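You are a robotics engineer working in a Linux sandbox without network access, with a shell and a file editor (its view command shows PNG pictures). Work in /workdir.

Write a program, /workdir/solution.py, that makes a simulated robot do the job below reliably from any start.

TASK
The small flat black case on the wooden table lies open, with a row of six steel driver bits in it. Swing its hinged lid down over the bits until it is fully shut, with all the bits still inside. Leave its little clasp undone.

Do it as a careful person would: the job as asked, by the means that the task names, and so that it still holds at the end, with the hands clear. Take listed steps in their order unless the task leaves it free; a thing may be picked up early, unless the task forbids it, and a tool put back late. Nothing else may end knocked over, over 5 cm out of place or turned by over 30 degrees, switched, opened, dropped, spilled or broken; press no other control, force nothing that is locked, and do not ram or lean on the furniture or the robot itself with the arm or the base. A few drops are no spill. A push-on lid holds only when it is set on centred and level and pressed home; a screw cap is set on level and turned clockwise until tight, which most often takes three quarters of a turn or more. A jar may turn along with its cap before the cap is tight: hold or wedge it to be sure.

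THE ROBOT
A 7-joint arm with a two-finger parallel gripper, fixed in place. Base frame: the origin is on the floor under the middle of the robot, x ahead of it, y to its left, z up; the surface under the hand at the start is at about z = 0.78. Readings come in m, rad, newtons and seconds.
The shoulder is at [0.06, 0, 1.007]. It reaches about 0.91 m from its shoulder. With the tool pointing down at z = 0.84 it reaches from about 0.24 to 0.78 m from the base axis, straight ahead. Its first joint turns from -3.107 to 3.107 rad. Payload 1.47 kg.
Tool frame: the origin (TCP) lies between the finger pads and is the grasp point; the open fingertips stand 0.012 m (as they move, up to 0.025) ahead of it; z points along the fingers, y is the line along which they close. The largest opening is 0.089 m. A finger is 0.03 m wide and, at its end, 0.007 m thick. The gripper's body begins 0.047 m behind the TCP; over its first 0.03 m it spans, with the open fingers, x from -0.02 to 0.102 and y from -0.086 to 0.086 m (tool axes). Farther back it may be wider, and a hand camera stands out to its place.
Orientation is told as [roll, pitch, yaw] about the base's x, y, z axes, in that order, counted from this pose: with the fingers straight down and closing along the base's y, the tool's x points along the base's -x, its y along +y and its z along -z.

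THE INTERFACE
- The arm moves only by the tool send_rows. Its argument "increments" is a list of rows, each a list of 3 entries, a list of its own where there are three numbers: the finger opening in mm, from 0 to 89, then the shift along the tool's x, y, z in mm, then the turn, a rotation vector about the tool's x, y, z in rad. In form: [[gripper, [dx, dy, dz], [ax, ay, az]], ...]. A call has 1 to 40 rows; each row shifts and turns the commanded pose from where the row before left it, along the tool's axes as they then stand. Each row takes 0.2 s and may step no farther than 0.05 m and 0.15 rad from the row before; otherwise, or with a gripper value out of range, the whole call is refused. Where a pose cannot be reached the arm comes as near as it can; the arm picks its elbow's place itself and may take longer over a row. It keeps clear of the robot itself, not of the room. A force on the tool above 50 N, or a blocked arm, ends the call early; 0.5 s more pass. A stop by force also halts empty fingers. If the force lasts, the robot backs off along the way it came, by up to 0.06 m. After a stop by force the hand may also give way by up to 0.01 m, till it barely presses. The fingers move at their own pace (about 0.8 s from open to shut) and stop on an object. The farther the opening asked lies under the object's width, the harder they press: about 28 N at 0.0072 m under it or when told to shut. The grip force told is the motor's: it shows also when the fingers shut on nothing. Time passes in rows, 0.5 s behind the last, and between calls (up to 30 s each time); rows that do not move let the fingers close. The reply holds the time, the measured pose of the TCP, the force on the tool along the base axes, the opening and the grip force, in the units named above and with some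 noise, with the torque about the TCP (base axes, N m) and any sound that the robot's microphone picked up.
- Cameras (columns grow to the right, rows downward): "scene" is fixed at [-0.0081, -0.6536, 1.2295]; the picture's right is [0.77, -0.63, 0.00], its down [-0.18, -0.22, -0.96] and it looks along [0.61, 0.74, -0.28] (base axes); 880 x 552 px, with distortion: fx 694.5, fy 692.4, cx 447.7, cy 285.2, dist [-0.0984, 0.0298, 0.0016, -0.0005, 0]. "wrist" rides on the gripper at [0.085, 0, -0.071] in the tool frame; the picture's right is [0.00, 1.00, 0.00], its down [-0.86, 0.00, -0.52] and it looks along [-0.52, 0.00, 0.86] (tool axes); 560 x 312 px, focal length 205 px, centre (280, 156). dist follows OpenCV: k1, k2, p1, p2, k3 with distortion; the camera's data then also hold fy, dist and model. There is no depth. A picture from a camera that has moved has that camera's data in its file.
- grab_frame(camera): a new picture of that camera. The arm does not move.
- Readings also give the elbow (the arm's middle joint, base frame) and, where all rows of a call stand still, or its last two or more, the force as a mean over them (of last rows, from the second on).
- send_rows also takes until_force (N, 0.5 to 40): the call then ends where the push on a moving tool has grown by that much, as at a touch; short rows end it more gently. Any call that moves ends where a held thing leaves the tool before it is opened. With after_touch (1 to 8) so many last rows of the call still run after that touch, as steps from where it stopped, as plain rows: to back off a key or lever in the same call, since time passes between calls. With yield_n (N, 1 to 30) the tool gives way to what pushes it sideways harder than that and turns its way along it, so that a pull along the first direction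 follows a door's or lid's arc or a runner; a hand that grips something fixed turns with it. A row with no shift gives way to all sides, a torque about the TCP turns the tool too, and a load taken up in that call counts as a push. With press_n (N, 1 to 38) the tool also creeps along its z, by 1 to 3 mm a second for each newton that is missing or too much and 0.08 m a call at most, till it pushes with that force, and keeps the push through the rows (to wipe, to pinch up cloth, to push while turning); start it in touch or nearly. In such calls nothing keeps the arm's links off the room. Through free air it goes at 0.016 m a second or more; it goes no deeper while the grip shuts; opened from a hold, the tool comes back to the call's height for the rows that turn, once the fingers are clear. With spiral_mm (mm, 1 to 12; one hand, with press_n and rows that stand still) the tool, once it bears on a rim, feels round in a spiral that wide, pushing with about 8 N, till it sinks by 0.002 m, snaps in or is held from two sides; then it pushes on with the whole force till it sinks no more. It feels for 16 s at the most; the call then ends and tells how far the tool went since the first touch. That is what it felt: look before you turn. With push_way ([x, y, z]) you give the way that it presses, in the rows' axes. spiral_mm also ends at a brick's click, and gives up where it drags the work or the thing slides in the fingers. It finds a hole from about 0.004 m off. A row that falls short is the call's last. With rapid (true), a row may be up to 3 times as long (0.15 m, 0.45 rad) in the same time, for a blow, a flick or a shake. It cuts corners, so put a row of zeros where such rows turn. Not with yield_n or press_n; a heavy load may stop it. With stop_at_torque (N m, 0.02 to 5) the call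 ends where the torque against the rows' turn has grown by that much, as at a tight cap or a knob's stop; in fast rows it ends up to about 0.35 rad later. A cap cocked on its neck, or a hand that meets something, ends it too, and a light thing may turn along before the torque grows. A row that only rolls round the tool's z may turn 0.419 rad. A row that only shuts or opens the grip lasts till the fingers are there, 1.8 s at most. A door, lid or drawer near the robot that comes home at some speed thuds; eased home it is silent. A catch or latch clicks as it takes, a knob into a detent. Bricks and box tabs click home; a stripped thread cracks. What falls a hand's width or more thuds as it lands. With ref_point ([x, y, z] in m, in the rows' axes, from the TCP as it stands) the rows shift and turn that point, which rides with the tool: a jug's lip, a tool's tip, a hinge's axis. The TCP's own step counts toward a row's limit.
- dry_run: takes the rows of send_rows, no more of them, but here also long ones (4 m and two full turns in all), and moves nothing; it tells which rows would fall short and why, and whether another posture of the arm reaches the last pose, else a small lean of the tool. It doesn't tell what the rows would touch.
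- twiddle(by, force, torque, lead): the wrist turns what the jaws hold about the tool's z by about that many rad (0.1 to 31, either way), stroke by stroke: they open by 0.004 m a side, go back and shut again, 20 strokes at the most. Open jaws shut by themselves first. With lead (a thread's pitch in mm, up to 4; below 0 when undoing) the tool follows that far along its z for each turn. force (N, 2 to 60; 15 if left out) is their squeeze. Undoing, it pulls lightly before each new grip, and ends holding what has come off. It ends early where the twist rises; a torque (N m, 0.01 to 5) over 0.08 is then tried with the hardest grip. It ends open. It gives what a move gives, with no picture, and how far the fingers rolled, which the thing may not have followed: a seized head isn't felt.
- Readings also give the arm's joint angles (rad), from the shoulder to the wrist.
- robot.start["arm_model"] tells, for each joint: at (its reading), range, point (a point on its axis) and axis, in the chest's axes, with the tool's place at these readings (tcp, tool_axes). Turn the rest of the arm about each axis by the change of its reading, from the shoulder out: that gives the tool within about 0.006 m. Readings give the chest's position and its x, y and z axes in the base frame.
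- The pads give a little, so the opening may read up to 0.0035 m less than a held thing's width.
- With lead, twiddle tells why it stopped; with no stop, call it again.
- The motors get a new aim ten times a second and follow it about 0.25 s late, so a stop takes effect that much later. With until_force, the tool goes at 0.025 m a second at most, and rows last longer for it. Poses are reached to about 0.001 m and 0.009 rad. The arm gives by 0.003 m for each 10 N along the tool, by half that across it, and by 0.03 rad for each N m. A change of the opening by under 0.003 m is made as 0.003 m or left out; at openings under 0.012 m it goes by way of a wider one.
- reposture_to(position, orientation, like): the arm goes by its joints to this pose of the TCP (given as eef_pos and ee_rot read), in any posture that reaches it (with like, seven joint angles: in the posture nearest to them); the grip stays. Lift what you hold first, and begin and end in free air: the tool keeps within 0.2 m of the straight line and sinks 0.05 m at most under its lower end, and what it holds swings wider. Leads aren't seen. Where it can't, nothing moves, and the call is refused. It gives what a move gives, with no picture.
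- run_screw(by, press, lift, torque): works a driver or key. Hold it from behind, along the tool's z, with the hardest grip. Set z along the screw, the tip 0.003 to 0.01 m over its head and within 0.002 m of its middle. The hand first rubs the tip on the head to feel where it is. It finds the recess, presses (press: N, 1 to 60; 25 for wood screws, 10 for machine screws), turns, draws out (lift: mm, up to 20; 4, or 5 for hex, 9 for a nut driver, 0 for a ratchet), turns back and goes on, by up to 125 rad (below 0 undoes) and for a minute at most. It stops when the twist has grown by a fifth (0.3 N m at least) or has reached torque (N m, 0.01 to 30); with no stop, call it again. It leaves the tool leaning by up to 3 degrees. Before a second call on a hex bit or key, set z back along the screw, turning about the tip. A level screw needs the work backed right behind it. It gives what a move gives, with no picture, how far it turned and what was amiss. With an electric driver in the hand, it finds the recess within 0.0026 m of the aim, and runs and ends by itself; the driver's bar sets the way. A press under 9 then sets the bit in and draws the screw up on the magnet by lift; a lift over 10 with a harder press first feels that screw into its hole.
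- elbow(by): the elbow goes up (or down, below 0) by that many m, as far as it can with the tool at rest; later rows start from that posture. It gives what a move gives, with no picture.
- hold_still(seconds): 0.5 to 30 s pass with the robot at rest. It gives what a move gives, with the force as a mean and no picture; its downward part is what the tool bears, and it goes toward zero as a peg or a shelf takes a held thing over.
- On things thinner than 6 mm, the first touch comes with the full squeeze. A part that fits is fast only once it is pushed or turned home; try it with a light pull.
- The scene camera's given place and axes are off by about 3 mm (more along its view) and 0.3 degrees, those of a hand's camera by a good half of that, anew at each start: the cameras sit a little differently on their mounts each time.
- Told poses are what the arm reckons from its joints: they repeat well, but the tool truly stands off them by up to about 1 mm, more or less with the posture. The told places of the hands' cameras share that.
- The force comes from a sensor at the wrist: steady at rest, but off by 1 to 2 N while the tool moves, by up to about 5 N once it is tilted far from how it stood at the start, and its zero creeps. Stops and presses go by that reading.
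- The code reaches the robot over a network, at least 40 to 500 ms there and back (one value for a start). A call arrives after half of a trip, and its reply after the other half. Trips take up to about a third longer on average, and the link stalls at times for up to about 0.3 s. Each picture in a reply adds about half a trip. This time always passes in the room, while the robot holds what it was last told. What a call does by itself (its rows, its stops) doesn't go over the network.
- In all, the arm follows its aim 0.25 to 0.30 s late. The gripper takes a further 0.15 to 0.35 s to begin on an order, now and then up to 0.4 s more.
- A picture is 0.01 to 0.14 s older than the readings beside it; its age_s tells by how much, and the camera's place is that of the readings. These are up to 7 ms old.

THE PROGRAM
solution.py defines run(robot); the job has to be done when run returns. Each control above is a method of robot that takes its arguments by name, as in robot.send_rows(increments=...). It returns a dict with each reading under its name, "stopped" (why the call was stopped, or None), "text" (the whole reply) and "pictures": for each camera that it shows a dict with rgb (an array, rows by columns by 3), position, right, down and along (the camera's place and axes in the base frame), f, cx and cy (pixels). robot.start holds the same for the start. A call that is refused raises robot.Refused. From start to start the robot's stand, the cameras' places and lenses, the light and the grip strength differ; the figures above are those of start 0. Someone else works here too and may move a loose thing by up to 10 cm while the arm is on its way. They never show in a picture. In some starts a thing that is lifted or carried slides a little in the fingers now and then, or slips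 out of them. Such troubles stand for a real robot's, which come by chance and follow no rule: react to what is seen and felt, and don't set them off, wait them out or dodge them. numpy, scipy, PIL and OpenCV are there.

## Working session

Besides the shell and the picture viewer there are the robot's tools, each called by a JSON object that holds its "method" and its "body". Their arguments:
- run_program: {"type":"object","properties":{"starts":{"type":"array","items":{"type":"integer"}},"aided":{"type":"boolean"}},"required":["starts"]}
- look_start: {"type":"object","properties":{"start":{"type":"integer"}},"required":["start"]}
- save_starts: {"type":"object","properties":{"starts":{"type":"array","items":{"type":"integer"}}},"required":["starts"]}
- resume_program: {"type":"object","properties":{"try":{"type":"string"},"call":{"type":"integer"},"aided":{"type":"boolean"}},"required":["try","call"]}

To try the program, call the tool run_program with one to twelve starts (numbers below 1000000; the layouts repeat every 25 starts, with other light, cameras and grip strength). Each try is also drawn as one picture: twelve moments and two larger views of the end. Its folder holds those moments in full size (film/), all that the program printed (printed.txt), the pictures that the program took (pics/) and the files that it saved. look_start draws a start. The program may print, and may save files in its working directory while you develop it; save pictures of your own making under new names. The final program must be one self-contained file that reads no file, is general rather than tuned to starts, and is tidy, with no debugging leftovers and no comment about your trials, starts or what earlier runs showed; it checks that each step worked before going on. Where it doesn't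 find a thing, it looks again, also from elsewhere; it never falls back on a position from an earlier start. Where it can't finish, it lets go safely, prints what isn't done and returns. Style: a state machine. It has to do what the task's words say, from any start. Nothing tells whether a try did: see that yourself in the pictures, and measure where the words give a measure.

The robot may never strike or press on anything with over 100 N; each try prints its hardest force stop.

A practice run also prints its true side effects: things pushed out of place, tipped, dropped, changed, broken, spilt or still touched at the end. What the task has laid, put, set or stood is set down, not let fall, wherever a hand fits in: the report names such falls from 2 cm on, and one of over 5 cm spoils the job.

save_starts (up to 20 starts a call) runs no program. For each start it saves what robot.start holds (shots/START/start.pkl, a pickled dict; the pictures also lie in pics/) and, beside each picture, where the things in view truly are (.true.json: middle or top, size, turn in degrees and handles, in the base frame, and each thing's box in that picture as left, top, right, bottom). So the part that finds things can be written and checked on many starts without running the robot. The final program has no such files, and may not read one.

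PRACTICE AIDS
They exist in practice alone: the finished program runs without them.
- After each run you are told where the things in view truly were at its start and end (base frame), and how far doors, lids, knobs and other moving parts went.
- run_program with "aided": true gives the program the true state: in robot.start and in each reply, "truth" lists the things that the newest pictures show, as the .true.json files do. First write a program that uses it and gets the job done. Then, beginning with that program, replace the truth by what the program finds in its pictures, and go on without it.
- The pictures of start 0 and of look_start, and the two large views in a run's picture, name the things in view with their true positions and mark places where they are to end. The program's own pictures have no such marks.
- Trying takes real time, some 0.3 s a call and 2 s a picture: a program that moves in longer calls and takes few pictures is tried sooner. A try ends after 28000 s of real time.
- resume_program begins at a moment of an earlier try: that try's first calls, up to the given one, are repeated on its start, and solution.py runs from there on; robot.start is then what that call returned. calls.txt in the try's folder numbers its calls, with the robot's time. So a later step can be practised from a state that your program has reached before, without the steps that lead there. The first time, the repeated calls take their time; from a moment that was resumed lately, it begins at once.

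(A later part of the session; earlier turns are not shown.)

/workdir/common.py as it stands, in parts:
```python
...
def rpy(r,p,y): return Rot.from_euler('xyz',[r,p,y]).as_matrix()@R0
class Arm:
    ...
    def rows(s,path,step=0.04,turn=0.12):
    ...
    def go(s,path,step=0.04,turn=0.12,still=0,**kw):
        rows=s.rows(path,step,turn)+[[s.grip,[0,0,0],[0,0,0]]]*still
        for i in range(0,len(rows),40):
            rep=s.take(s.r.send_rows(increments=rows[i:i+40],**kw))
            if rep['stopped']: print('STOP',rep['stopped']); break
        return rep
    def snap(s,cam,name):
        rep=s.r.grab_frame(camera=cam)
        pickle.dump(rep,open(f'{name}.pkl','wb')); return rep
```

{"method": "run_program", "body": {"starts": [4], "aided": true}}

```text
start 4: the program ran to its end; ended at 39 s after 33 calls; force stops 0; side effects: none; picture: runs/006_start4/film.png
truly, at the start (base frame, m): bit case lid middle [0.573, 0.054, 0.836], turned to 100.0 degrees (shut 0.0, open 100.0); star driver bit middle [0.517, 0.105, 0.787], turned 96.0 degrees; cross driver bit middle [0.539, 0.104, 0.787], turned 92.0 degrees; flat driver bit middle [0.561, 0.102, 0.787], turned 88.0 degrees; ribbed bit case middle [0.572, 0.106, 0.789], turned 92.0 degrees; star driver bit middle [0.583, 0.107, 0.787], turned 96.0 degrees; bit case clasp middle [0.571, 0.154, 0.786], turned to 85.0 degrees (shut 0.0, open 85.0); chair-end toolbox latch middle [0.695, 0.055, 0.873], turned to 165.0 degrees (shut 0.0, open 165.0); cross driver bit middle [0.605, 0.106, 0.787], turned 92.0 degrees; flat driver bit middle [0.627, 0.104, 0.787], turned 88.0 degrees; drill box middle [0.722, 0.128, 0.846], turned 117.0 degrees; 8 mm chrome socket middle [0.711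, 0.171, 0.807], turned 92.0 degrees; cloth tape roll middle [0.728, 0.097, 0.809], turned 90.0 degrees; 9 mm chrome socket middle [0.711, 0.192, 0.807], turned 92.0 degrees; 10 mm chrome socket middle [0.71, 0.213, 0.807], turned 92.0 degrees; large adjustable wrench jaw middle [0.716, -0.045, 0.796], slid to 0.032 (shut 0.0, open 0.044)
truly, at the end (base frame, m): bit case lid middle [0.572, 0.103, 0.803], turned to -0.0 degrees (shut 0.0, open 100.0); bit case clasp middle [0.57, 0.152, 0.786], turned to 85.0 degrees (shut 0.0, open 85.0); ribbed bit case middle [0.572, 0.105, 0.789], turned 92.0 degrees; 8 mm chrome socket middle [0.711, 0.171, 0.807], turned 92.0 degrees; 9 mm chrome socket middle [0.711, 0.192, 0.807], turned 92.0 degrees; 10 mm chrome socket middle [0.71, 0.213, 0.807], turned 92.0 degrees; drill box middle [0.722, 0.128, 0.846], turned 117.0 degrees; 11 mm chrome socket middle [0.709, 0.234, 0.807], turned 92.0 degrees; cloth tape roll middle [0.728, 0.097, 0.809], turned 90.0 degrees; rivet box middle [0.763, 0.179, 0.797], turned 85.0 degrees; cable clip bag middle [0.797, 0.09, 0.841], turned 179.0 degrees; screw box middle [0.803, 0.096, 0.802], turned -180.0 degrees; rubber mallet middle [0.907, 0.187, 0.828], turned 173.0 degrees; 19 mm impact socket middle [0.825, 0.147, 0.797], turned -175.0 degrees; hook jaw middle [0.873, 0.222, 0.805], slid to 0.02 (shut 0.0, open 0.036); combination pliers middle [0.88, 0.172, 0.811], turned -177.0 degrees
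truly, parts that move: bit case lid turns from 0 (shut) to 100 (open) degrees: 100 at the start, -0 to 100 on the way, -0 at the end; bit case clasp turns from 0 (shut) to 85 (open) degrees: 85 at the start, 85 to 85 on the way, 85 at the end; chair-end toolbox latch turns from 0 (shut) to 165 (open) degrees: 165 at the start, 165 to 165 on the way, 165 at the end; large adjustable wrench jaw slides from 0 (shut) to 44 (open) mm: 32 at the start, 32 to 32 on the way, 32 at the end; hook jaw slides from 0 (shut) to 36 (open) mm: 20 at the start, 20 to 20 on the way, 20 at the end; combination pliers arm turns from 0 (shut) to 38 (open) degrees: 0 at the start, 0 to 0 on the way, 0 at the end; knurled nut turns from 0 (shut) to 3240 (open) degrees: 1800 at the start, 1800 to 1800 on the way, 1800 at the end
astride [0.3, -0.1, 0.0] None 100.0 [0.573, 0.066, 0.798] None []
80 [0.3, -0.3, -0.3] None 90.7 [0.573, 0.066, 0.798] None []
60 [0.0, -0.3, 0.1] None 73.8 [0.573, 0.066, 0.798] None []
45 [0.1, 0.0, -0.2] None 57.2 [0.573, 0.066, 0.798] None []
35 [0.1, 0.4, -0.1] None 45.7 [0.573, 0.066, 0.798] None []
25 [0.3, 0.2, 0.1] None 33.7 [0.573, 0.066, 0.798] None []
15 [0.1, 0.3, -0.1] None 11.0 [0.573, 0.066, 0.798] None []
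10 [0.1, -0.2, -0.5] None 6.8 [0.573, 0.066, 0.798] None []
(0.076, 0.006) [0.0, 0.1, -0.1] None -0.0 [0.574, 0.064, 0.798] thud ['heard: thud']
(0.078, 0.0055) [0.4, 0.1, -0.1] None -0.0 [0.574, 0.064, 0.798] None []
(0.08, 0.0055) [0.2, 0.1, 0.0] None -0.0 [0.574, 0.064, 0.798] None []
(0.082, 0.0055) [0.1, -0.1, -0.1] None -0.0 [0.574, 0.064, 0.798] None []
(0.084, 0.0055) [0.1, 0.0, -0.1] None -0.0 [0.574, 0.064, 0.798] None []
(0.088, 0.0055) [-0.2, 0.0, 0.0] None -0.0 [0.574, 0.064, 0.798] None []
clock: 37.1
eef_pos: [0.5255, 0.1549, 0.8323]
ee_rot: [-0.609, 0.002, 0.03]
contact_force: [-0.2, 0.0, 0.0]
torque: [0.0, -0.02, 0.01]
grip_width: 0.0304
gripper_force: 0.0
joint angles: [2.88, -0.745, -2.129, 1.808, -1.044, 1.559, -2.035]
elbow: [0.283, -0.0139, 1.203]
joints allow a turn about the tool's z of: [5.061, -1.047]
chest position: [0.0, 0.0001, 1.007]
chest axes: [[1.0, 0.0, 0.0], [0.0, 1.0, 0.0], [0.0, 0.0, 1.0]]
```

```bash
cd /workdir; python3 -c "
import pickle,cv2,numpy as np,glob
L=[]
for f in ['005_start4/v1','005_start4/v2','005_start4/v3','006_start4/w0','006_start4/w1','006_start4/w2']:
    im=pickle.load(open('runs/'+f+'.pkl','rb'))['pictures']['wrist']['rgb'][:,:,::-1]
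    im=(255*(im/255.)**0.6).astype(np.uint8)[:,100:460]
    L.append(cv2.resize(im,None,fx=1.5,fy=1.5,interpolation=cv2.INTER_CUBIC))
cv2.imwrite('pics/a.png',np.vstack([np.hstack(L[i:i+3]) for i in (0,3)]))
"; cat runs/006_start4/calls.txt | head -5
```

```text
1 2.0 s send_rows
2 2.3 s grab_frame
3 5.3 s send_rows
4 5.7 s grab_frame
5 6.3 s grab_frame
```

View /workdir/pics/a.png

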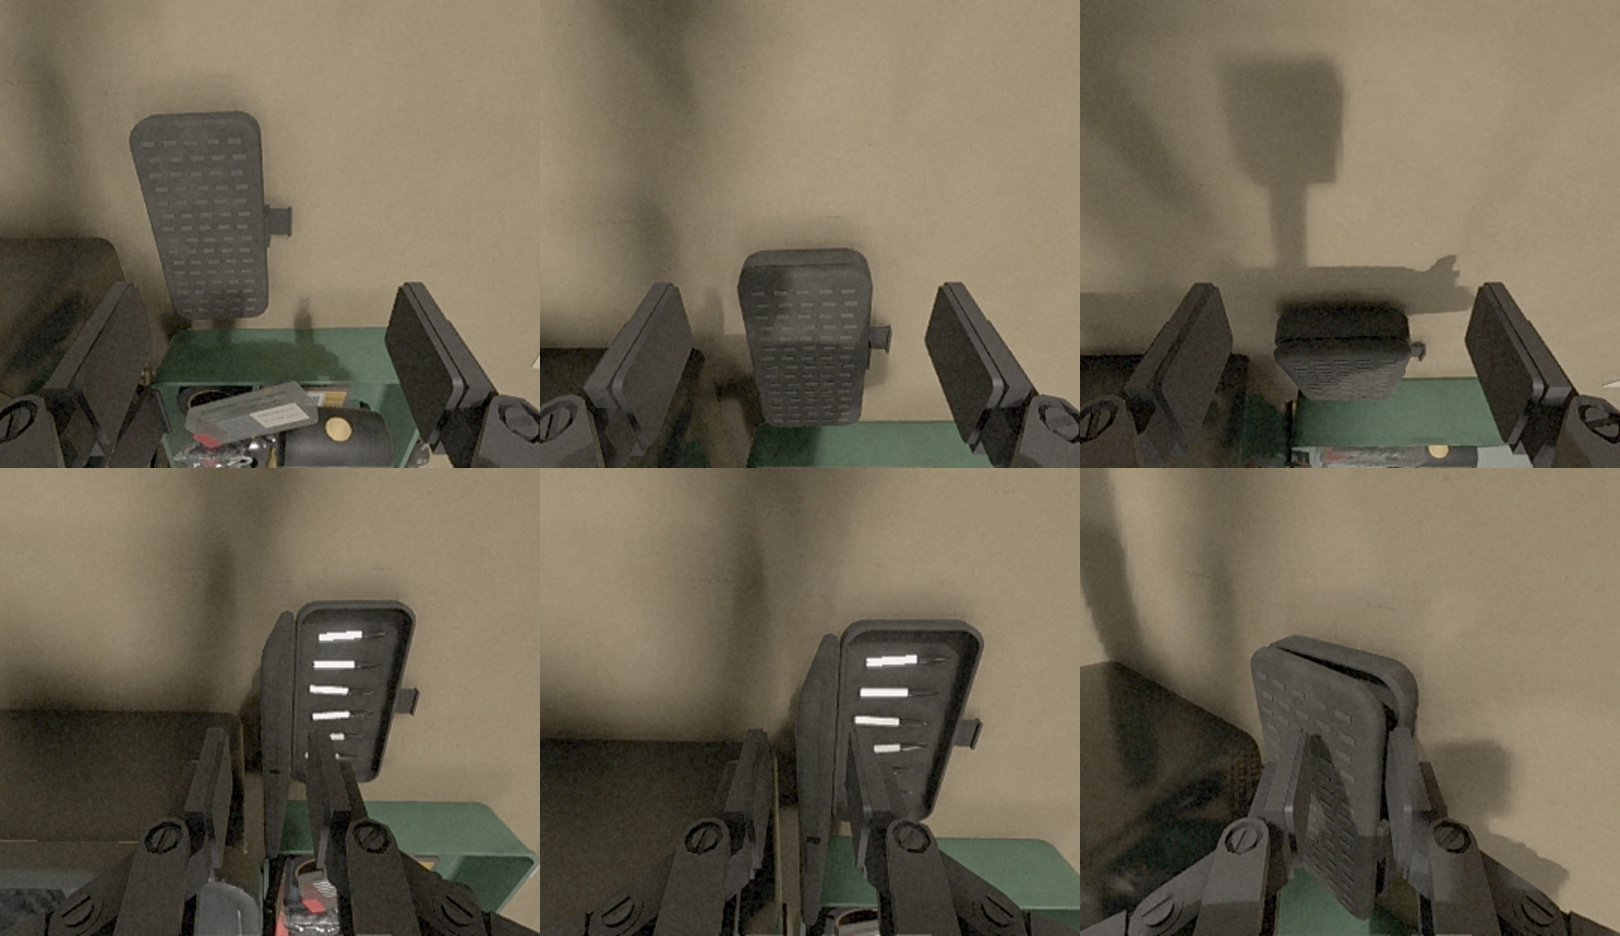

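```bash
cd /workdir; cat common.py > solution.py; cat >> solution.py <<'E'
def run(robot):
    a=Arm(robot); out=open('log.txt','w')
    def P(*x): print(*x,file=out); out.flush()
    def locate(rep):
        lid=[t for t in rep['truth'] if t['name']=='bit case lid'][0]
        P('  lid',lid['pivot'],lid['axis'],lid['now'],rep['joint angles'])
        return np.array(lid['pivot']),np.arctan2(lid['axis'][1],lid['axis'][0])
    pv,yaw=locate(robot.start)
    gap=0.030; u=-0.045; L=0.080
    def W(*x): return pv+Rot.from_euler('z',yaw).as_matrix()@np.array(x)
    def pose(Q,phi):
        phi=np.radians(phi)
        d=np.array([-np.sin(phi),-np.cos(phi)]); n=np.array([np.cos(phi),-np.sin(phi)])
        t=np.array(Q)-gap/2*n-0.0246*d
        return W(u,*t), rpy(-phi,0,yaw)
    def arc(th):
        phi=np.interp(th,[30,90],[35,0]); dep=np.interp(th,[10,40],[0.008,0.015]); sl=np.interp(th,[60,100],[0,0.010])
        p=np.radians(phi);t=np.radians(th)
        return pose(L*np.array([np.cos(t),np.sin(t)])+dep*np.array([-np.sin(p),-np.cos(p)])+sl*np.array([np.cos(p),-np.sin(p)]),phi)
    sv=[((0.42,0.08,1.05),rpy(0,0,0))]
    r=robot.dry_run(increments=a.rows(sv)); P({k:v for k,v in r.items() if k not in('truth','pictures')})
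    r=robot.dry_run(increments=[[89,[0,0,0],[0,0,6.28]]]); P({k:v for k,v in r.items() if k not in('truth','pictures')})
    r=robot.dry_run(increments=[[89,[0,0,0],[0,0,-6.28]]]); P(r['text'])
    a.go(sv); pv,yaw=locate(a.snap('wrist','s0'))
    a.go([(W(-0.03,0.05,0.17),rpy(0,0,yaw))]); pv,yaw=locate(a.snap('wrist','s1'))
    a.grip=30
    p,R=arc(100)
    r=robot.dry_run(increments=a.rows([arc(t) for t in range(100,5,-10)])); P(r['text'])
    a.go([(p+[0,0,0.04],R)],still=2); pv,yaw=locate(a.snap('wrist','s2'))
    p,R=arc(100)
    a.go([(p+[0,0,0.04],R),(p,R)],until_force=5); pv,yaw=locate(a.snap('wrist','s3'))
    a.go([arc(t) for t in range(95,5,-5)]+[pose((0.095,0.0073),35)],step=0.01,until_force=8)
    P(a.last['joint angles'],a.last.get('heard'))
    a.go([(a.p+[0,0,0.04],a.R)]); a.grip=89
    a.go([(W(-0.03,0.05,0.17),rpy(0,0,yaw))]); pv,yaw=locate(a.snap('wrist','s4'))
E
```

```text
(no output)
```

{"method": "run_program", "body": {"starts": [0,2,3,6,14,16], "aided": true}}

```text
start 0: the program crashed; ended at 4 s after 5 calls; force stops 0; side effects: none; picture: runs/007_start0/film.png
truly, at the start (base frame, m): bit case lid middle [0.573, -0.046, 0.836], turned to 100.0 degrees (shut 0.0, open 100.0)
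truly, at the end (base frame, m): bit case lid middle [0.573, -0.046, 0.836], turned to 100.0 degrees (shut 0.0, open 100.0); star driver bit middle [0.517, 0.005, 0.787], turned 96.0 degrees; cross driver bit middle [0.539, 0.004, 0.787], turned 92.0 degrees; bit case clasp middle [0.571, 0.054, 0.786], turned to 85.0 degrees (shut 0.0, open 85.0); flat driver bit middle [0.561, 0.002, 0.787], turned 88.0 degrees; ribbed bit case middle [0.572, 0.006, 0.789], turned 92.0 degrees; star driver bit middle [0.583, 0.007, 0.787], turned 96.0 degrees; cross driver bit middle [0.605, 0.006, 0.787], turned 92.0 degrees; flat driver bit middle [0.627, 0.004, 0.787], turned 88.0 degrees; chair-end toolbox latch middle [0.695, -0.045, 0.873], turned to 165.0 degrees (shut 0.0, open 165.0); drill box middle [0.722, 0.028, 0.846], turned 117.0 degrees; cloth tape roll middle [0.728, -0.003, 0.809], turned 90.0 degrees; rivet box middle [0.763, 0.079, 0.797], turned 85.0 degrees; cable clip bag middle [0.797, -0.01, 0.841], turned 179.0 degrees
truly, parts that move: bit case lid turns from 0 (shut) to 100 (open) degrees: 100 at the start, 100 to 100 on the way, 100 at the end; bit case clasp turns from 0 (shut) to 85 (open) degrees: 85 at the start, 85 to 85 on the way, 85 at the end; chair-end toolbox latch turns from 0 (shut) to 165 (open) degrees: 165 at the start, 165 to 165 on the way, 165 at the end
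Traceback (most recent call last):
  File "solution.py", line 54, in run
    a.go(sv); pv,yaw=locate(a.snap('wrist','s0'))
                     ~~~~~~^^^^^^^^^^^^^^^^^^^^^^
  File "solution.py", line 36, in locate
    P('  lid',lid['pivot'],lid['axis'],lid['now'],rep['joint angles'])
                                                  ~~~^^^^^^^^^^^^^^^^
KeyError: 'joint angles'

start 2: the program crashed; ended at 3 s after 5 calls; force stops 0; side effects: none; picture: runs/007_start2/film.png
truly, at the start (base frame, m): bit case lid middle [0.573, 0.004, 0.836], turned to 100.0 degrees (shut 0.0, open 100.0); rag middle [0.621, 0.443, 0.793], its own corners [[0.597, 0.382, 0.781], [0.498, 0.485, 0.794], [0.596, 0.465, 0.805], [0.755, 0.374, 0.781]], 27% lying open; bit case clasp middle [0.571, 0.104, 0.786], turned to 85.0 degrees (shut 0.0, open 85.0); star driver bit middle [0.517, 0.055, 0.787], turned 96.0 degrees; 12 mm chrome socket middle [0.709, 0.205, 0.807], turned 92.0 degrees; cross driver bit middle [0.539, 0.054, 0.787], turned 92.0 degrees; 11 mm chrome socket middle [0.709, 0.184, 0.807], turned 92.0 degrees; flat driver bit middle [0.561, 0.052, 0.787], turned 87.0 degrees
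truly, at the end (base frame, m): bit case lid middle [0.573, 0.004, 0.836], turned to 100.0 degrees (shut 0.0, open 100.0); star driver bit middle [0.517, 0.055, 0.787], turned 96.0 degrees; cross driver bit middle [0.539, 0.054, 0.787], turned 92.0 degrees; flat driver bit middle [0.561, 0.052, 0.787], turned 87.0 degrees; bit case clasp middle [0.571, 0.104, 0.786], turned to 85.0 degrees (shut 0.0, open 85.0); ribbed bit case middle [0.572, 0.056, 0.789], turned 92.0 degrees; star driver bit middle [0.583, 0.057, 0.787], turned 96.0 degrees; cross driver bit middle [0.605, 0.055, 0.787], turned 92.0 degrees; chair-end toolbox latch middle [0.695, 0.004, 0.873], turned to 165.0 degrees (shut 0.0, open 165.0); flat driver bit middle [0.627, 0.054, 0.787], turned 87.0 degrees; drill box middle [0.722, 0.078, 0.846], turned 117.0 degrees; 8 mm chrome socket middle [0.711, 0.121, 0.807], turned 92.0 degrees; 9 mm chrome socket middle [0.711, 0.142, 0.807], turned 92.0 degrees; 10 mm chrome socket middle [0.71, 0.163, 0.807], turned 92.0 degrees; 11 mm chrome socket middle [0.709, 0.184, 0.807], turned 92.0 degrees; cloth tape roll middle [0.728, 0.047, 0.809], turned 90.0 degrees
truly, parts that move: bit case lid turns from 0 (shut) to 100 (open) degrees: 100 at the start, 100 to 100 on the way, 100 at the end; bit case clasp turns from 0 (shut) to 85 (open) degrees: 85 at the start, 85 to 85 on the way, 85 at the end; chair-end toolbox latch turns from 0 (shut) to 165 (open) degrees: 165 at the start, 165 to 165 on the way, 165 at the end
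Traceback (most recent call last):
  File "solution.py", line 54, in run
    a.go(sv); pv,yaw=locate(a.snap('wrist','s0'))
                     ~~~~~~^^^^^^^^^^^^^^^^^^^^^^
  File "solution.py", line 36, in locate
    P('  lid',lid['pivot'],lid['axis'],lid['now'],rep['joint angles'])
                                                  ~~~^^^^^^^^^^^^^^^^
KeyError: 'joint angles'

start 3: the program crashed; ended at 2 s after 5 calls; force stops 0; side effects: none; picture: runs/007_start3/film.png
truly, at the start (base frame, m): bit case lid middle [0.573, -0.046, 0.836], turned to 100.0 degrees (shut 0.0, open 100.0); star driver bit middle [0.517, 0.005, 0.787], turned 96.0 degrees; cross driver bit middle [0.539, 0.004, 0.787], turned 92.0 degrees; flat driver bit middle [0.561, 0.002, 0.787], turned 88.0 degrees; ribbed bit case middle [0.572, 0.006, 0.789], turned 92.0 degrees; bit case clasp middle [0.571, 0.054, 0.786], turned to 85.0 degrees (shut 0.0, open 85.0); star driver bit middle [0.583, 0.007, 0.787], turned 96.0 degrees; chair-end toolbox latch middle [0.695, -0.045, 0.873], turned to 165.0 degrees (shut 0.0, open 165.0); cross driver bit middle [0.605, 0.006, 0.787], turned 92.0 degrees; flat driver bit middle [0.627, 0.004, 0.787], turned 88.0 degrees; drill box middle [0.722, 0.028, 0.846], turned 117.0 degrees; cloth tape roll middle [0.728, -0.003, 0.809], turned 90.0 degrees; large adjustable wrench jaw middle [0.716, -0.145, 0.796], slid to 0.032 (shut 0.0, open 0.044); cable clip bag middle [0.797, -0.01, 0.841], turned 179.0 degrees
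truly, at the end (base frame, m): bit case lid middle [0.573, -0.046, 0.836], turned to 100.0 degrees (shut 0.0, open 100.0); star driver bit middle [0.517, 0.005, 0.787], turned 96.0 degrees; cross driver bit middle [0.539, 0.004, 0.787], turned 92.0 degrees; bit case clasp middle [0.571, 0.054, 0.786], turned to 85.0 degrees (shut 0.0, open 85.0); flat driver bit middle [0.561, 0.002, 0.787], turned 88.0 degrees; ribbed bit case middle [0.572, 0.006, 0.789], turned 92.0 degrees; star driver bit middle [0.583, 0.007, 0.787], turned 96.0 degrees; cross driver bit middle [0.605, 0.006, 0.787], turned 92.0 degrees; flat driver bit middle [0.627, 0.004, 0.787], turned 88.0 degrees; chair-end toolbox latch middle [0.695, -0.045, 0.873], turned to 165.0 degrees (shut 0.0, open 165.0); drill box middle [0.722, 0.028, 0.846], turned 117.0 degrees; cloth tape roll middle [0.728, -0.003, 0.809], turned 90.0 degrees; rivet box middle [0.763, 0.079, 0.797], turned 85.0 degrees; cable clip bag middle [0.797, -0.01, 0.841], turned 179.0 degrees
truly, parts that move: bit case lid turns from 0 (shut) to 100 (open) degrees: 100 at the start, 100 to 100 on the way, 100 at the end; bit case clasp turns from 0 (shut) to 85 (open) degrees: 85 at the start, 85 to 85 on the way, 85 at the end; chair-end toolbox latch turns from 0 (shut) to 165 (open) degrees: 165 at the start, 165 to 165 on the way, 165 at the end; large adjustable wrench jaw slides from 0 (shut) to 44 (open) mm: 32 at the start, 32 to 32 on the way, 32 at the end
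Traceback (most recent call last):
  File "solution.py", line 54, in run
    a.go(sv); pv,yaw=locate(a.snap('wrist','s0'))
                     ~~~~~~^^^^^^^^^^^^^^^^^^^^^^
  File "solution.py", line 36, in locate
    P('  lid',lid['pivot'],lid['axis'],lid['now'],rep['joint angles'])
                                                  ~~~^^^^^^^^^^^^^^^^
KeyError: 'joint angles'

start 6: the program crashed; ended at 4 s after 5 calls; force stops 0; side effects: none; picture: runs/007_start6/film.png
truly, at the start (base frame, m): bit case lid middle [0.573, -0.046, 0.836], turned to 100.0 degrees (shut 0.0, open 100.0)
truly, at the end (base frame, m): bit case lid middle [0.573, -0.046, 0.836], turned to 100.0 degrees (shut 0.0, open 100.0); star driver bit middle [0.517, 0.005, 0.787], turned 96.0 degrees; cross driver bit middle [0.539, 0.004, 0.787], turned 92.0 degrees; bit case clasp middle [0.571, 0.054, 0.786], turned to 85.0 degrees (shut 0.0, open 85.0); flat driver bit middle [0.561, 0.002, 0.787], turned 87.0 degrees; ribbed bit case middle [0.572, 0.006, 0.789], turned 92.0 degrees; star driver bit middle [0.583, 0.007, 0.787], turned 96.0 degrees; cross driver bit middle [0.605, 0.005, 0.787], turned 92.0 degrees; flat driver bit middle [0.627, 0.004, 0.787], turned 87.0 degrees; chair-end toolbox latch middle [0.695, -0.046, 0.873], turned to 165.0 degrees (shut 0.0, open 165.0); drill box middle [0.722, 0.028, 0.846], turned 117.0 degrees; cloth tape roll middle [0.728, -0.003, 0.809], turned 90.0 degrees; rivet box middle [0.763, 0.079, 0.797], turned 85.0 degrees; cable clip bag middle [0.797, -0.01, 0.841], turned 179.0 degrees
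truly, parts that move: bit case lid turns from 0 (shut) to 100 (open) degrees: 100 at the start, 100 to 100 on the way, 100 at the end; bit case clasp turns from 0 (shut) to 85 (open) degrees: 85 at the start, 85 to 85 on the way, 85 at the end; chair-end toolbox latch turns from 0 (shut) to 165 (open) degrees: 165 at the start, 165 to 165 on the way, 165 at the end
Traceback (most recent call last):
  File "solution.py", line 54, in run
    a.go(sv); pv,yaw=locate(a.snap('wrist','s0'))
                     ~~~~~~^^^^^^^^^^^^^^^^^^^^^^
  File "solution.py", line 36, in locate
    P('  lid',lid['pivot'],lid['axis'],lid['now'],rep['joint angles'])
                                                  ~~~^^^^^^^^^^^^^^^^
KeyError: 'joint angles'

start 14: the program crashed; ended at 4 s after 5 calls; force stops 0; side effects: none; picture: runs/007_start14/film.png
truly, at the start (base frame, m): bit case lid middle [0.573, 0.054, 0.836], turned to 100.0 degrees (shut 0.0, open 100.0); medium adjustable wrench jaw middle [0.728, -0.141, 0.794], slid to 0.0208 (shut 0.0, open 0.035); medium adjustable wrench worm middle [0.752, -0.154, 0.793], turned to 1509.7 degrees (shut 0.0, open 2555.0); large adjustable wrench jaw middle [0.716, -0.045, 0.796], slid to 0.032 (shut 0.0, open 0.044); large adjustable wrench worm middle [0.744, -0.067, 0.796], turned to 1858.1 degrees (shut 0.0, open 2555.0)
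truly, at the end (base frame, m): bit case lid middle [0.573, 0.054, 0.836], turned to 100.0 degrees (shut 0.0, open 100.0); star driver bit middle [0.517, 0.105, 0.787], turned 96.0 degrees; cross driver bit middle [0.539, 0.104, 0.787], turned 92.0 degrees; flat driver bit middle [0.561, 0.102, 0.787], turned 88.0 degrees; ribbed bit case middle [0.572, 0.106, 0.789], turned 92.0 degrees; star driver bit middle [0.583, 0.107, 0.787], turned 96.0 degrees; bit case clasp middle [0.571, 0.154, 0.786], turned to 85.0 degrees (shut 0.0, open 85.0); cross driver bit middle [0.605, 0.106, 0.787], turned 92.0 degrees; chair-end toolbox latch middle [0.695, 0.055, 0.873], turned to 165.0 degrees (shut 0.0, open 165.0); flat driver bit middle [0.627, 0.104, 0.787], turned 88.0 degrees; drill box middle [0.722, 0.128, 0.846], turned 117.0 degrees; cloth tape roll middle [0.728, 0.097, 0.809], turned 90.0 degrees; large adjustable wrench jaw middle [0.716, -0.045, 0.796], slid to 0.032 (shut 0.0, open 0.044); cable clip bag middle [0.797, 0.09, 0.841], turned 179.0 degrees; large adjustable wrench worm middle [0.744, -0.067, 0.796], turned to 1858.1 degrees (shut 0.0, open 2555.0); rivet box middle [0.763, 0.179, 0.797], turned 85.0 degrees
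truly, parts that move: bit case lid turns from 0 (shut) to 100 (open) degrees: 100 at the start, 100 to 100 on the way, 100 at the end; medium adjustable wrench jaw slides from 0 (shut) to 35 (open) mm: 20.8 at the start, 20.8 to 20.8 on the way, 20.8 at the end; medium adjustable wrench worm turns from 0 (shut) to 2555 (open) degrees: 1509.7 at the start, 1509.7 to 1509.7 on the way, 1509.7 at the end; large adjustable wrench jaw slides from 0 (shut) to 44 (open) mm: 32 at the start, 32 to 32 on the way, 32 at the end; large adjustable wrench worm turns from 0 (shut) to 2555 (open) degrees: 1858.1 at the start, 1858.1 to 1858.1 on the way, 1858.1 at the end; bit case clasp turns from 0 (shut) to 85 (open) degrees: 85 at the start, 85 to 85 on the way, 85 at the end; chair-end toolbox latch turns from 0 (shut) to 165 (open) degrees: 165 at the start, 165 to 165 on the way, 165 at the end
Traceback (most recent call last):
  File "solution.py", line 54, in run
    a.go(sv); pv,yaw=locate(a.snap('wrist','s0'))
                     ~~~~~~^^^^^^^^^^^^^^^^^^^^^^
  File "solution.py", line 36, in locate
    P('  lid',lid['pivot'],lid['axis'],lid['now'],rep['joint angles'])
                                                  ~~~^^^^^^^^^^^^^^^^
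KeyError: 'joint angles'

start 16: the program crashed; ended at 4 s after 5 calls; force stops 0; side effects: none; picture: runs/007_start16/film.png
truly, at the start (base frame, m): bit case lid middle [0.573, 0.054, 0.836], turned to 100.0 degrees (shut 0.0, open 100.0); rag middle [0.621, 0.494, 0.793], its own corners [[0.597, 0.432, 0.781], [0.498, 0.535, 0.794], [0.596, 0.515, 0.805], [0.755, 0.425, 0.781]], 27% lying open; star driver bit middle [0.517, 0.105, 0.787], turned 96.0 degrees; bit case clasp middle [0.571, 0.154, 0.786], turned to 85.0 degrees (shut 0.0, open 85.0); cross driver bit middle [0.539, 0.104, 0.787], turned 92.0 degrees; flat driver bit middle [0.561, 0.102, 0.787], turned 88.0 degrees; ribbed bit case middle [0.572, 0.106, 0.789], turned 92.0 degrees; star driver bit middle [0.583, 0.107, 0.787], turned 96.0 degrees
truly, at the end (base frame, m): bit case lid middle [0.573, 0.054, 0.836], turned to 100.0 degrees (shut 0.0, open 100.0); star driver bit middle [0.517, 0.105, 0.787], turned 96.0 degrees; cross driver bit middle [0.539, 0.104, 0.787], turned 92.0 degrees; flat driver bit middle [0.561, 0.102, 0.787], turned 88.0 degrees; ribbed bit case middle [0.572, 0.106, 0.789], turned 92.0 degrees; star driver bit middle [0.583, 0.107, 0.787], turned 96.0 degrees; bit case clasp middle [0.571, 0.154, 0.786], turned to 85.0 degrees (shut 0.0, open 85.0); cross driver bit middle [0.605, 0.106, 0.787], turned 92.0 degrees; chair-end toolbox latch middle [0.695, 0.055, 0.873], turned to 165.0 degrees (shut 0.0, open 165.0); flat driver bit middle [0.627, 0.104, 0.787], turned 88.0 degrees; drill box middle [0.722, 0.128, 0.846], turned 117.0 degrees; cloth tape roll middle [0.728, 0.097, 0.809], turned 90.0 degrees; 9 mm chrome socket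 middle [0.711, 0.192, 0.807], turned 92.0 degrees; 10 mm chrome socket middle [0.71, 0.213, 0.807], turned 92.0 degrees; 11 mm chrome socket middle [0.709, 0.234, 0.807], turned 92.0 degrees; 12 mm chrome socket middle [0.708, 0.255, 0.807], turned 92.0 degrees
truly, parts that move: bit case lid turns from 0 (shut) to 100 (open) degrees: 100 at the start, 100 to 100 on the way, 100 at the end; bit case clasp turns from 0 (shut) to 85 (open) degrees: 85 at the start, 85 to 85 on the way, 85 at the end; chair-end toolbox latch turns from 0 (shut) to 165 (open) degrees: 165 at the start, 165 to 165 on the way, 165 at the end
Traceback (most recent call last):
  File "solution.py", line 54, in run
    a.go(sv); pv,yaw=locate(a.snap('wrist','s0'))
                     ~~~~~~^^^^^^^^^^^^^^^^^^^^^^
  File "solution.py", line 36, in locate
    P('  lid',lid['pivot'],lid['axis'],lid['now'],rep['joint angles'])
                                                  ~~~^^^^^^^^^^^^^^^^
KeyError: 'joint angles'
```

```bash
cd /workdir; cat runs/007_start0/log.txt; cut -c1-400 runs/007_start3/log.txt; python3 -c "
import pickle,numpy as np
from common import *
np.set_printoptions(precision=3,suppress=True)
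for s in (0,2,3,6,14,16):
    d=pickle.load(open(f'runs/007_start{s}/s0.pkl','rb')); p=d['pictures']['wrist']; print(s,list(d.keys()) if s==0 else '',p['position'],p['right'])
for s in range(25):
    d=pickle.load(open(f'shots/{s}/start.pkl','rb')); p=d['pictures']['wrist']; R=rpy(*d['ee_rot'])
    print(s,d['joint angles'],R.T@(p['position']-d['eef_pos']),R.T@p['along'],'dist' in p)
"
```

```text
  lid [0.573, -0.034, 0.798] [1.0, 0.03, 0.0] 100.0 [-1.297, 0.047, 0.48, 1.751, -0.023, 1.349, 2.328]
{'stopped': None, 'text': 'every row is in reach', 'every row is in reach': ''}
{'stopped': None, 'text': 'would fall short: row 1 (row 1: joint 7 at its end (1 is at the shoulder); short by 0.0 m and 4.677 rad; another posture of the arm reaches the last pose)', 'would fall short': 'row 1 (row 1: joint 7 at its end (1 is at the shoulder); short by 0.0 m and 4.677 rad; another posture of the arm reaches the last pose)'}
would fall short: row 1 (row 1: joint 7 at its end (1 is at the shoulder); short by 0.0 m and 0.052 rad; another posture of the arm reaches the last pose)
  lid [0.573, -0.034, 0.798] [1.0, 0.03, 0.0] 100.0 [1.36, -0.775, -0.88, 2.018, -0.572, 1.665, -2.555]
{'stopped': None, 'text': 'every row is in reach', 'every row is in reach': ''}
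{'stopped': None, 'text': 'every row is in reach', 'every row is in reach': ''}
would fall short: row 1 (row 1: the arm would meet the robot's body; short by 0.0 m and 5.044 rad; another posture of the arm reaches the last pose)
0 ['stopped', 'text', 'taken', 'truth', 'pictures'] [0.335 0.08  1.12 ] [-0.002  1.    -0.001]
2  [0.335 0.079 1.121] [0.001 1.    0.003]
3  [0.336 0.079 1.121] [-0.001  1.    -0.001]
6  [0.335 0.081 1.121] [0.001 1.    0.001]
14  [0.336 0.08  1.12 ] [-0.003  1.    -0.   ]
16  [0.335 0.081 1.12 ] [-0.003  1.    -0.   ]
0 [-1.297, 0.047, 0.48, 1.751, -0.023, 1.349, 2.328] [ 0.085 -0.001 -0.07 ] [-0.517  0.     0.856] False
1 [1.07, -0.459, -0.4, 2.084, -0.175, 1.485, -2.419] [ 0.084 -0.    -0.07 ] [-0.518 -0.002  0.855] False
2 [0.775, 0.042, 0.026, 1.669, -0.002, 1.433, -2.34] [ 0.084 -0.    -0.071] [-0.518  0.001  0.855] False
3 [1.36, -0.775, -0.88, 2.018, -0.572, 1.665, -2.555] [ 0.084 -0.    -0.071] [-0.517 -0.001  0.856] False
4 [1.543, -0.665, -1.028, 2.082, -0.564, 1.468, -2.452] [ 0.084 -0.    -0.07 ] [-0.517 -0.001  0.856] False
5 [1.299, -0.855, -0.674, 2.147, -0.496, 1.709, -2.398] [ 0.084  0.    -0.071] [-0.516 -0.002  0.857] False
6 [-0.836, -0.274, -0.019, 1.932, -0.005, 1.484, 2.286] [ 0.084 -0.    -0.07 ] [-0.517  0.     0.856] False
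7 [1.213, -0.639, -0.681, 2.124, -0.386, 1.543, -2.496] [ 0.084 -0.    -0.07 ] [-0.518  0.001  0.856] False
8 [1.152, -0.857, -0.768, 2.039, -0.564, 1.763, -2.674] [ 0.084 -0.    -0.071] [-0.518 -0.001  0.855] False
9 [-0.625, -0.265, 0.23, 1.936, 0.061, 1.464, 2.735] [ 0.084 -0.    -0.07 ] [-0.517 -0.001  0.856] False
10 [1.405, -0.787, -0.965, 2.129, -0.621, 1.539, -2.508] [ 0.084 -0.    -0.07 ] [-0.516 -0.001  0.856] False
11 [-0.735, -0.258, 0.304, 2.009, 0.079, 1.381, 2.686] [ 0.084 -0.    -0.071] [-0.518  0.002  0.855] False
12 [1.449, -0.672, -1.004, 1.943, -0.553, 1.599, -2.599] [ 0.084 -0.    -0.07 ] [-0.517 -0.001  0.856] False
13 [0.822, 0.051, 0.021, 1.628, 0.002, 1.463, -2.299] [ 0.084 -0.    -0.07 ] [-0.516 -0.     0.857] False
14 [-0.606, 0.021, -0.051, 1.838, 0.002, 1.283, 2.482] [ 0.084 -0.    -0.07 ] [-0.517 -0.001  0.856] False
15 [0.782, 0.037, 0.024, 1.759, 0.0, 1.344, -2.335] [ 0.084 -0.    -0.07 ] [-0.517 -0.001  0.856] False
16 [0.993, -0.129, 0.01, 2.059, 0.002, 1.213, -2.14] [ 0.084 -0.    -0.071] [-0.516  0.002  0.856] False
17 [1.037, -0.515, -0.005, 2.295, -0.003, 1.361, -2.11] [ 0.084 -0.    -0.07 ] [-0.518 -0.001  0.856] False
18 [1.271, -0.682, -0.684, 2.129, -0.412, 1.574, -2.443] [ 0.084 -0.001 -0.071] [-0.517  0.     0.856] False
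19 [-0.78, -0.272, 0.386, 2.028, 0.105, 1.368, 2.714] [ 0.084 -0.    -0.07 ] [-0.518  0.003  0.855] False
20 [0.592, 0.019, 0.044, 1.831, -0.002, 1.292, -2.506] [ 0.084 -0.    -0.071] [-0.516 -0.002  0.857] False
21 [0.719, -0.089, 0.002, 1.915, 0.0, 1.318, -2.423] [ 0.085 -0.    -0.071] [-0.517  0.002  0.856] False
22 [0.766, 0.031, 0.012, 1.618, 0.0, 1.491, -2.363] [ 0.084 -0.    -0.071] [-0.517 -0.001  0.856] False
23 [1.401, -0.977, -0.791, 2.032, -0.658, 1.85, -2.464] [ 0.084 -0.    -0.07 ] [-0.516 -0.002  0.856] False
24 [1.679, -0.48, -1.098, 1.969, -0.428, 1.421, -2.443] [ 0.084 -0.    -0.071] [-0.516 -0.     0.856] False
```

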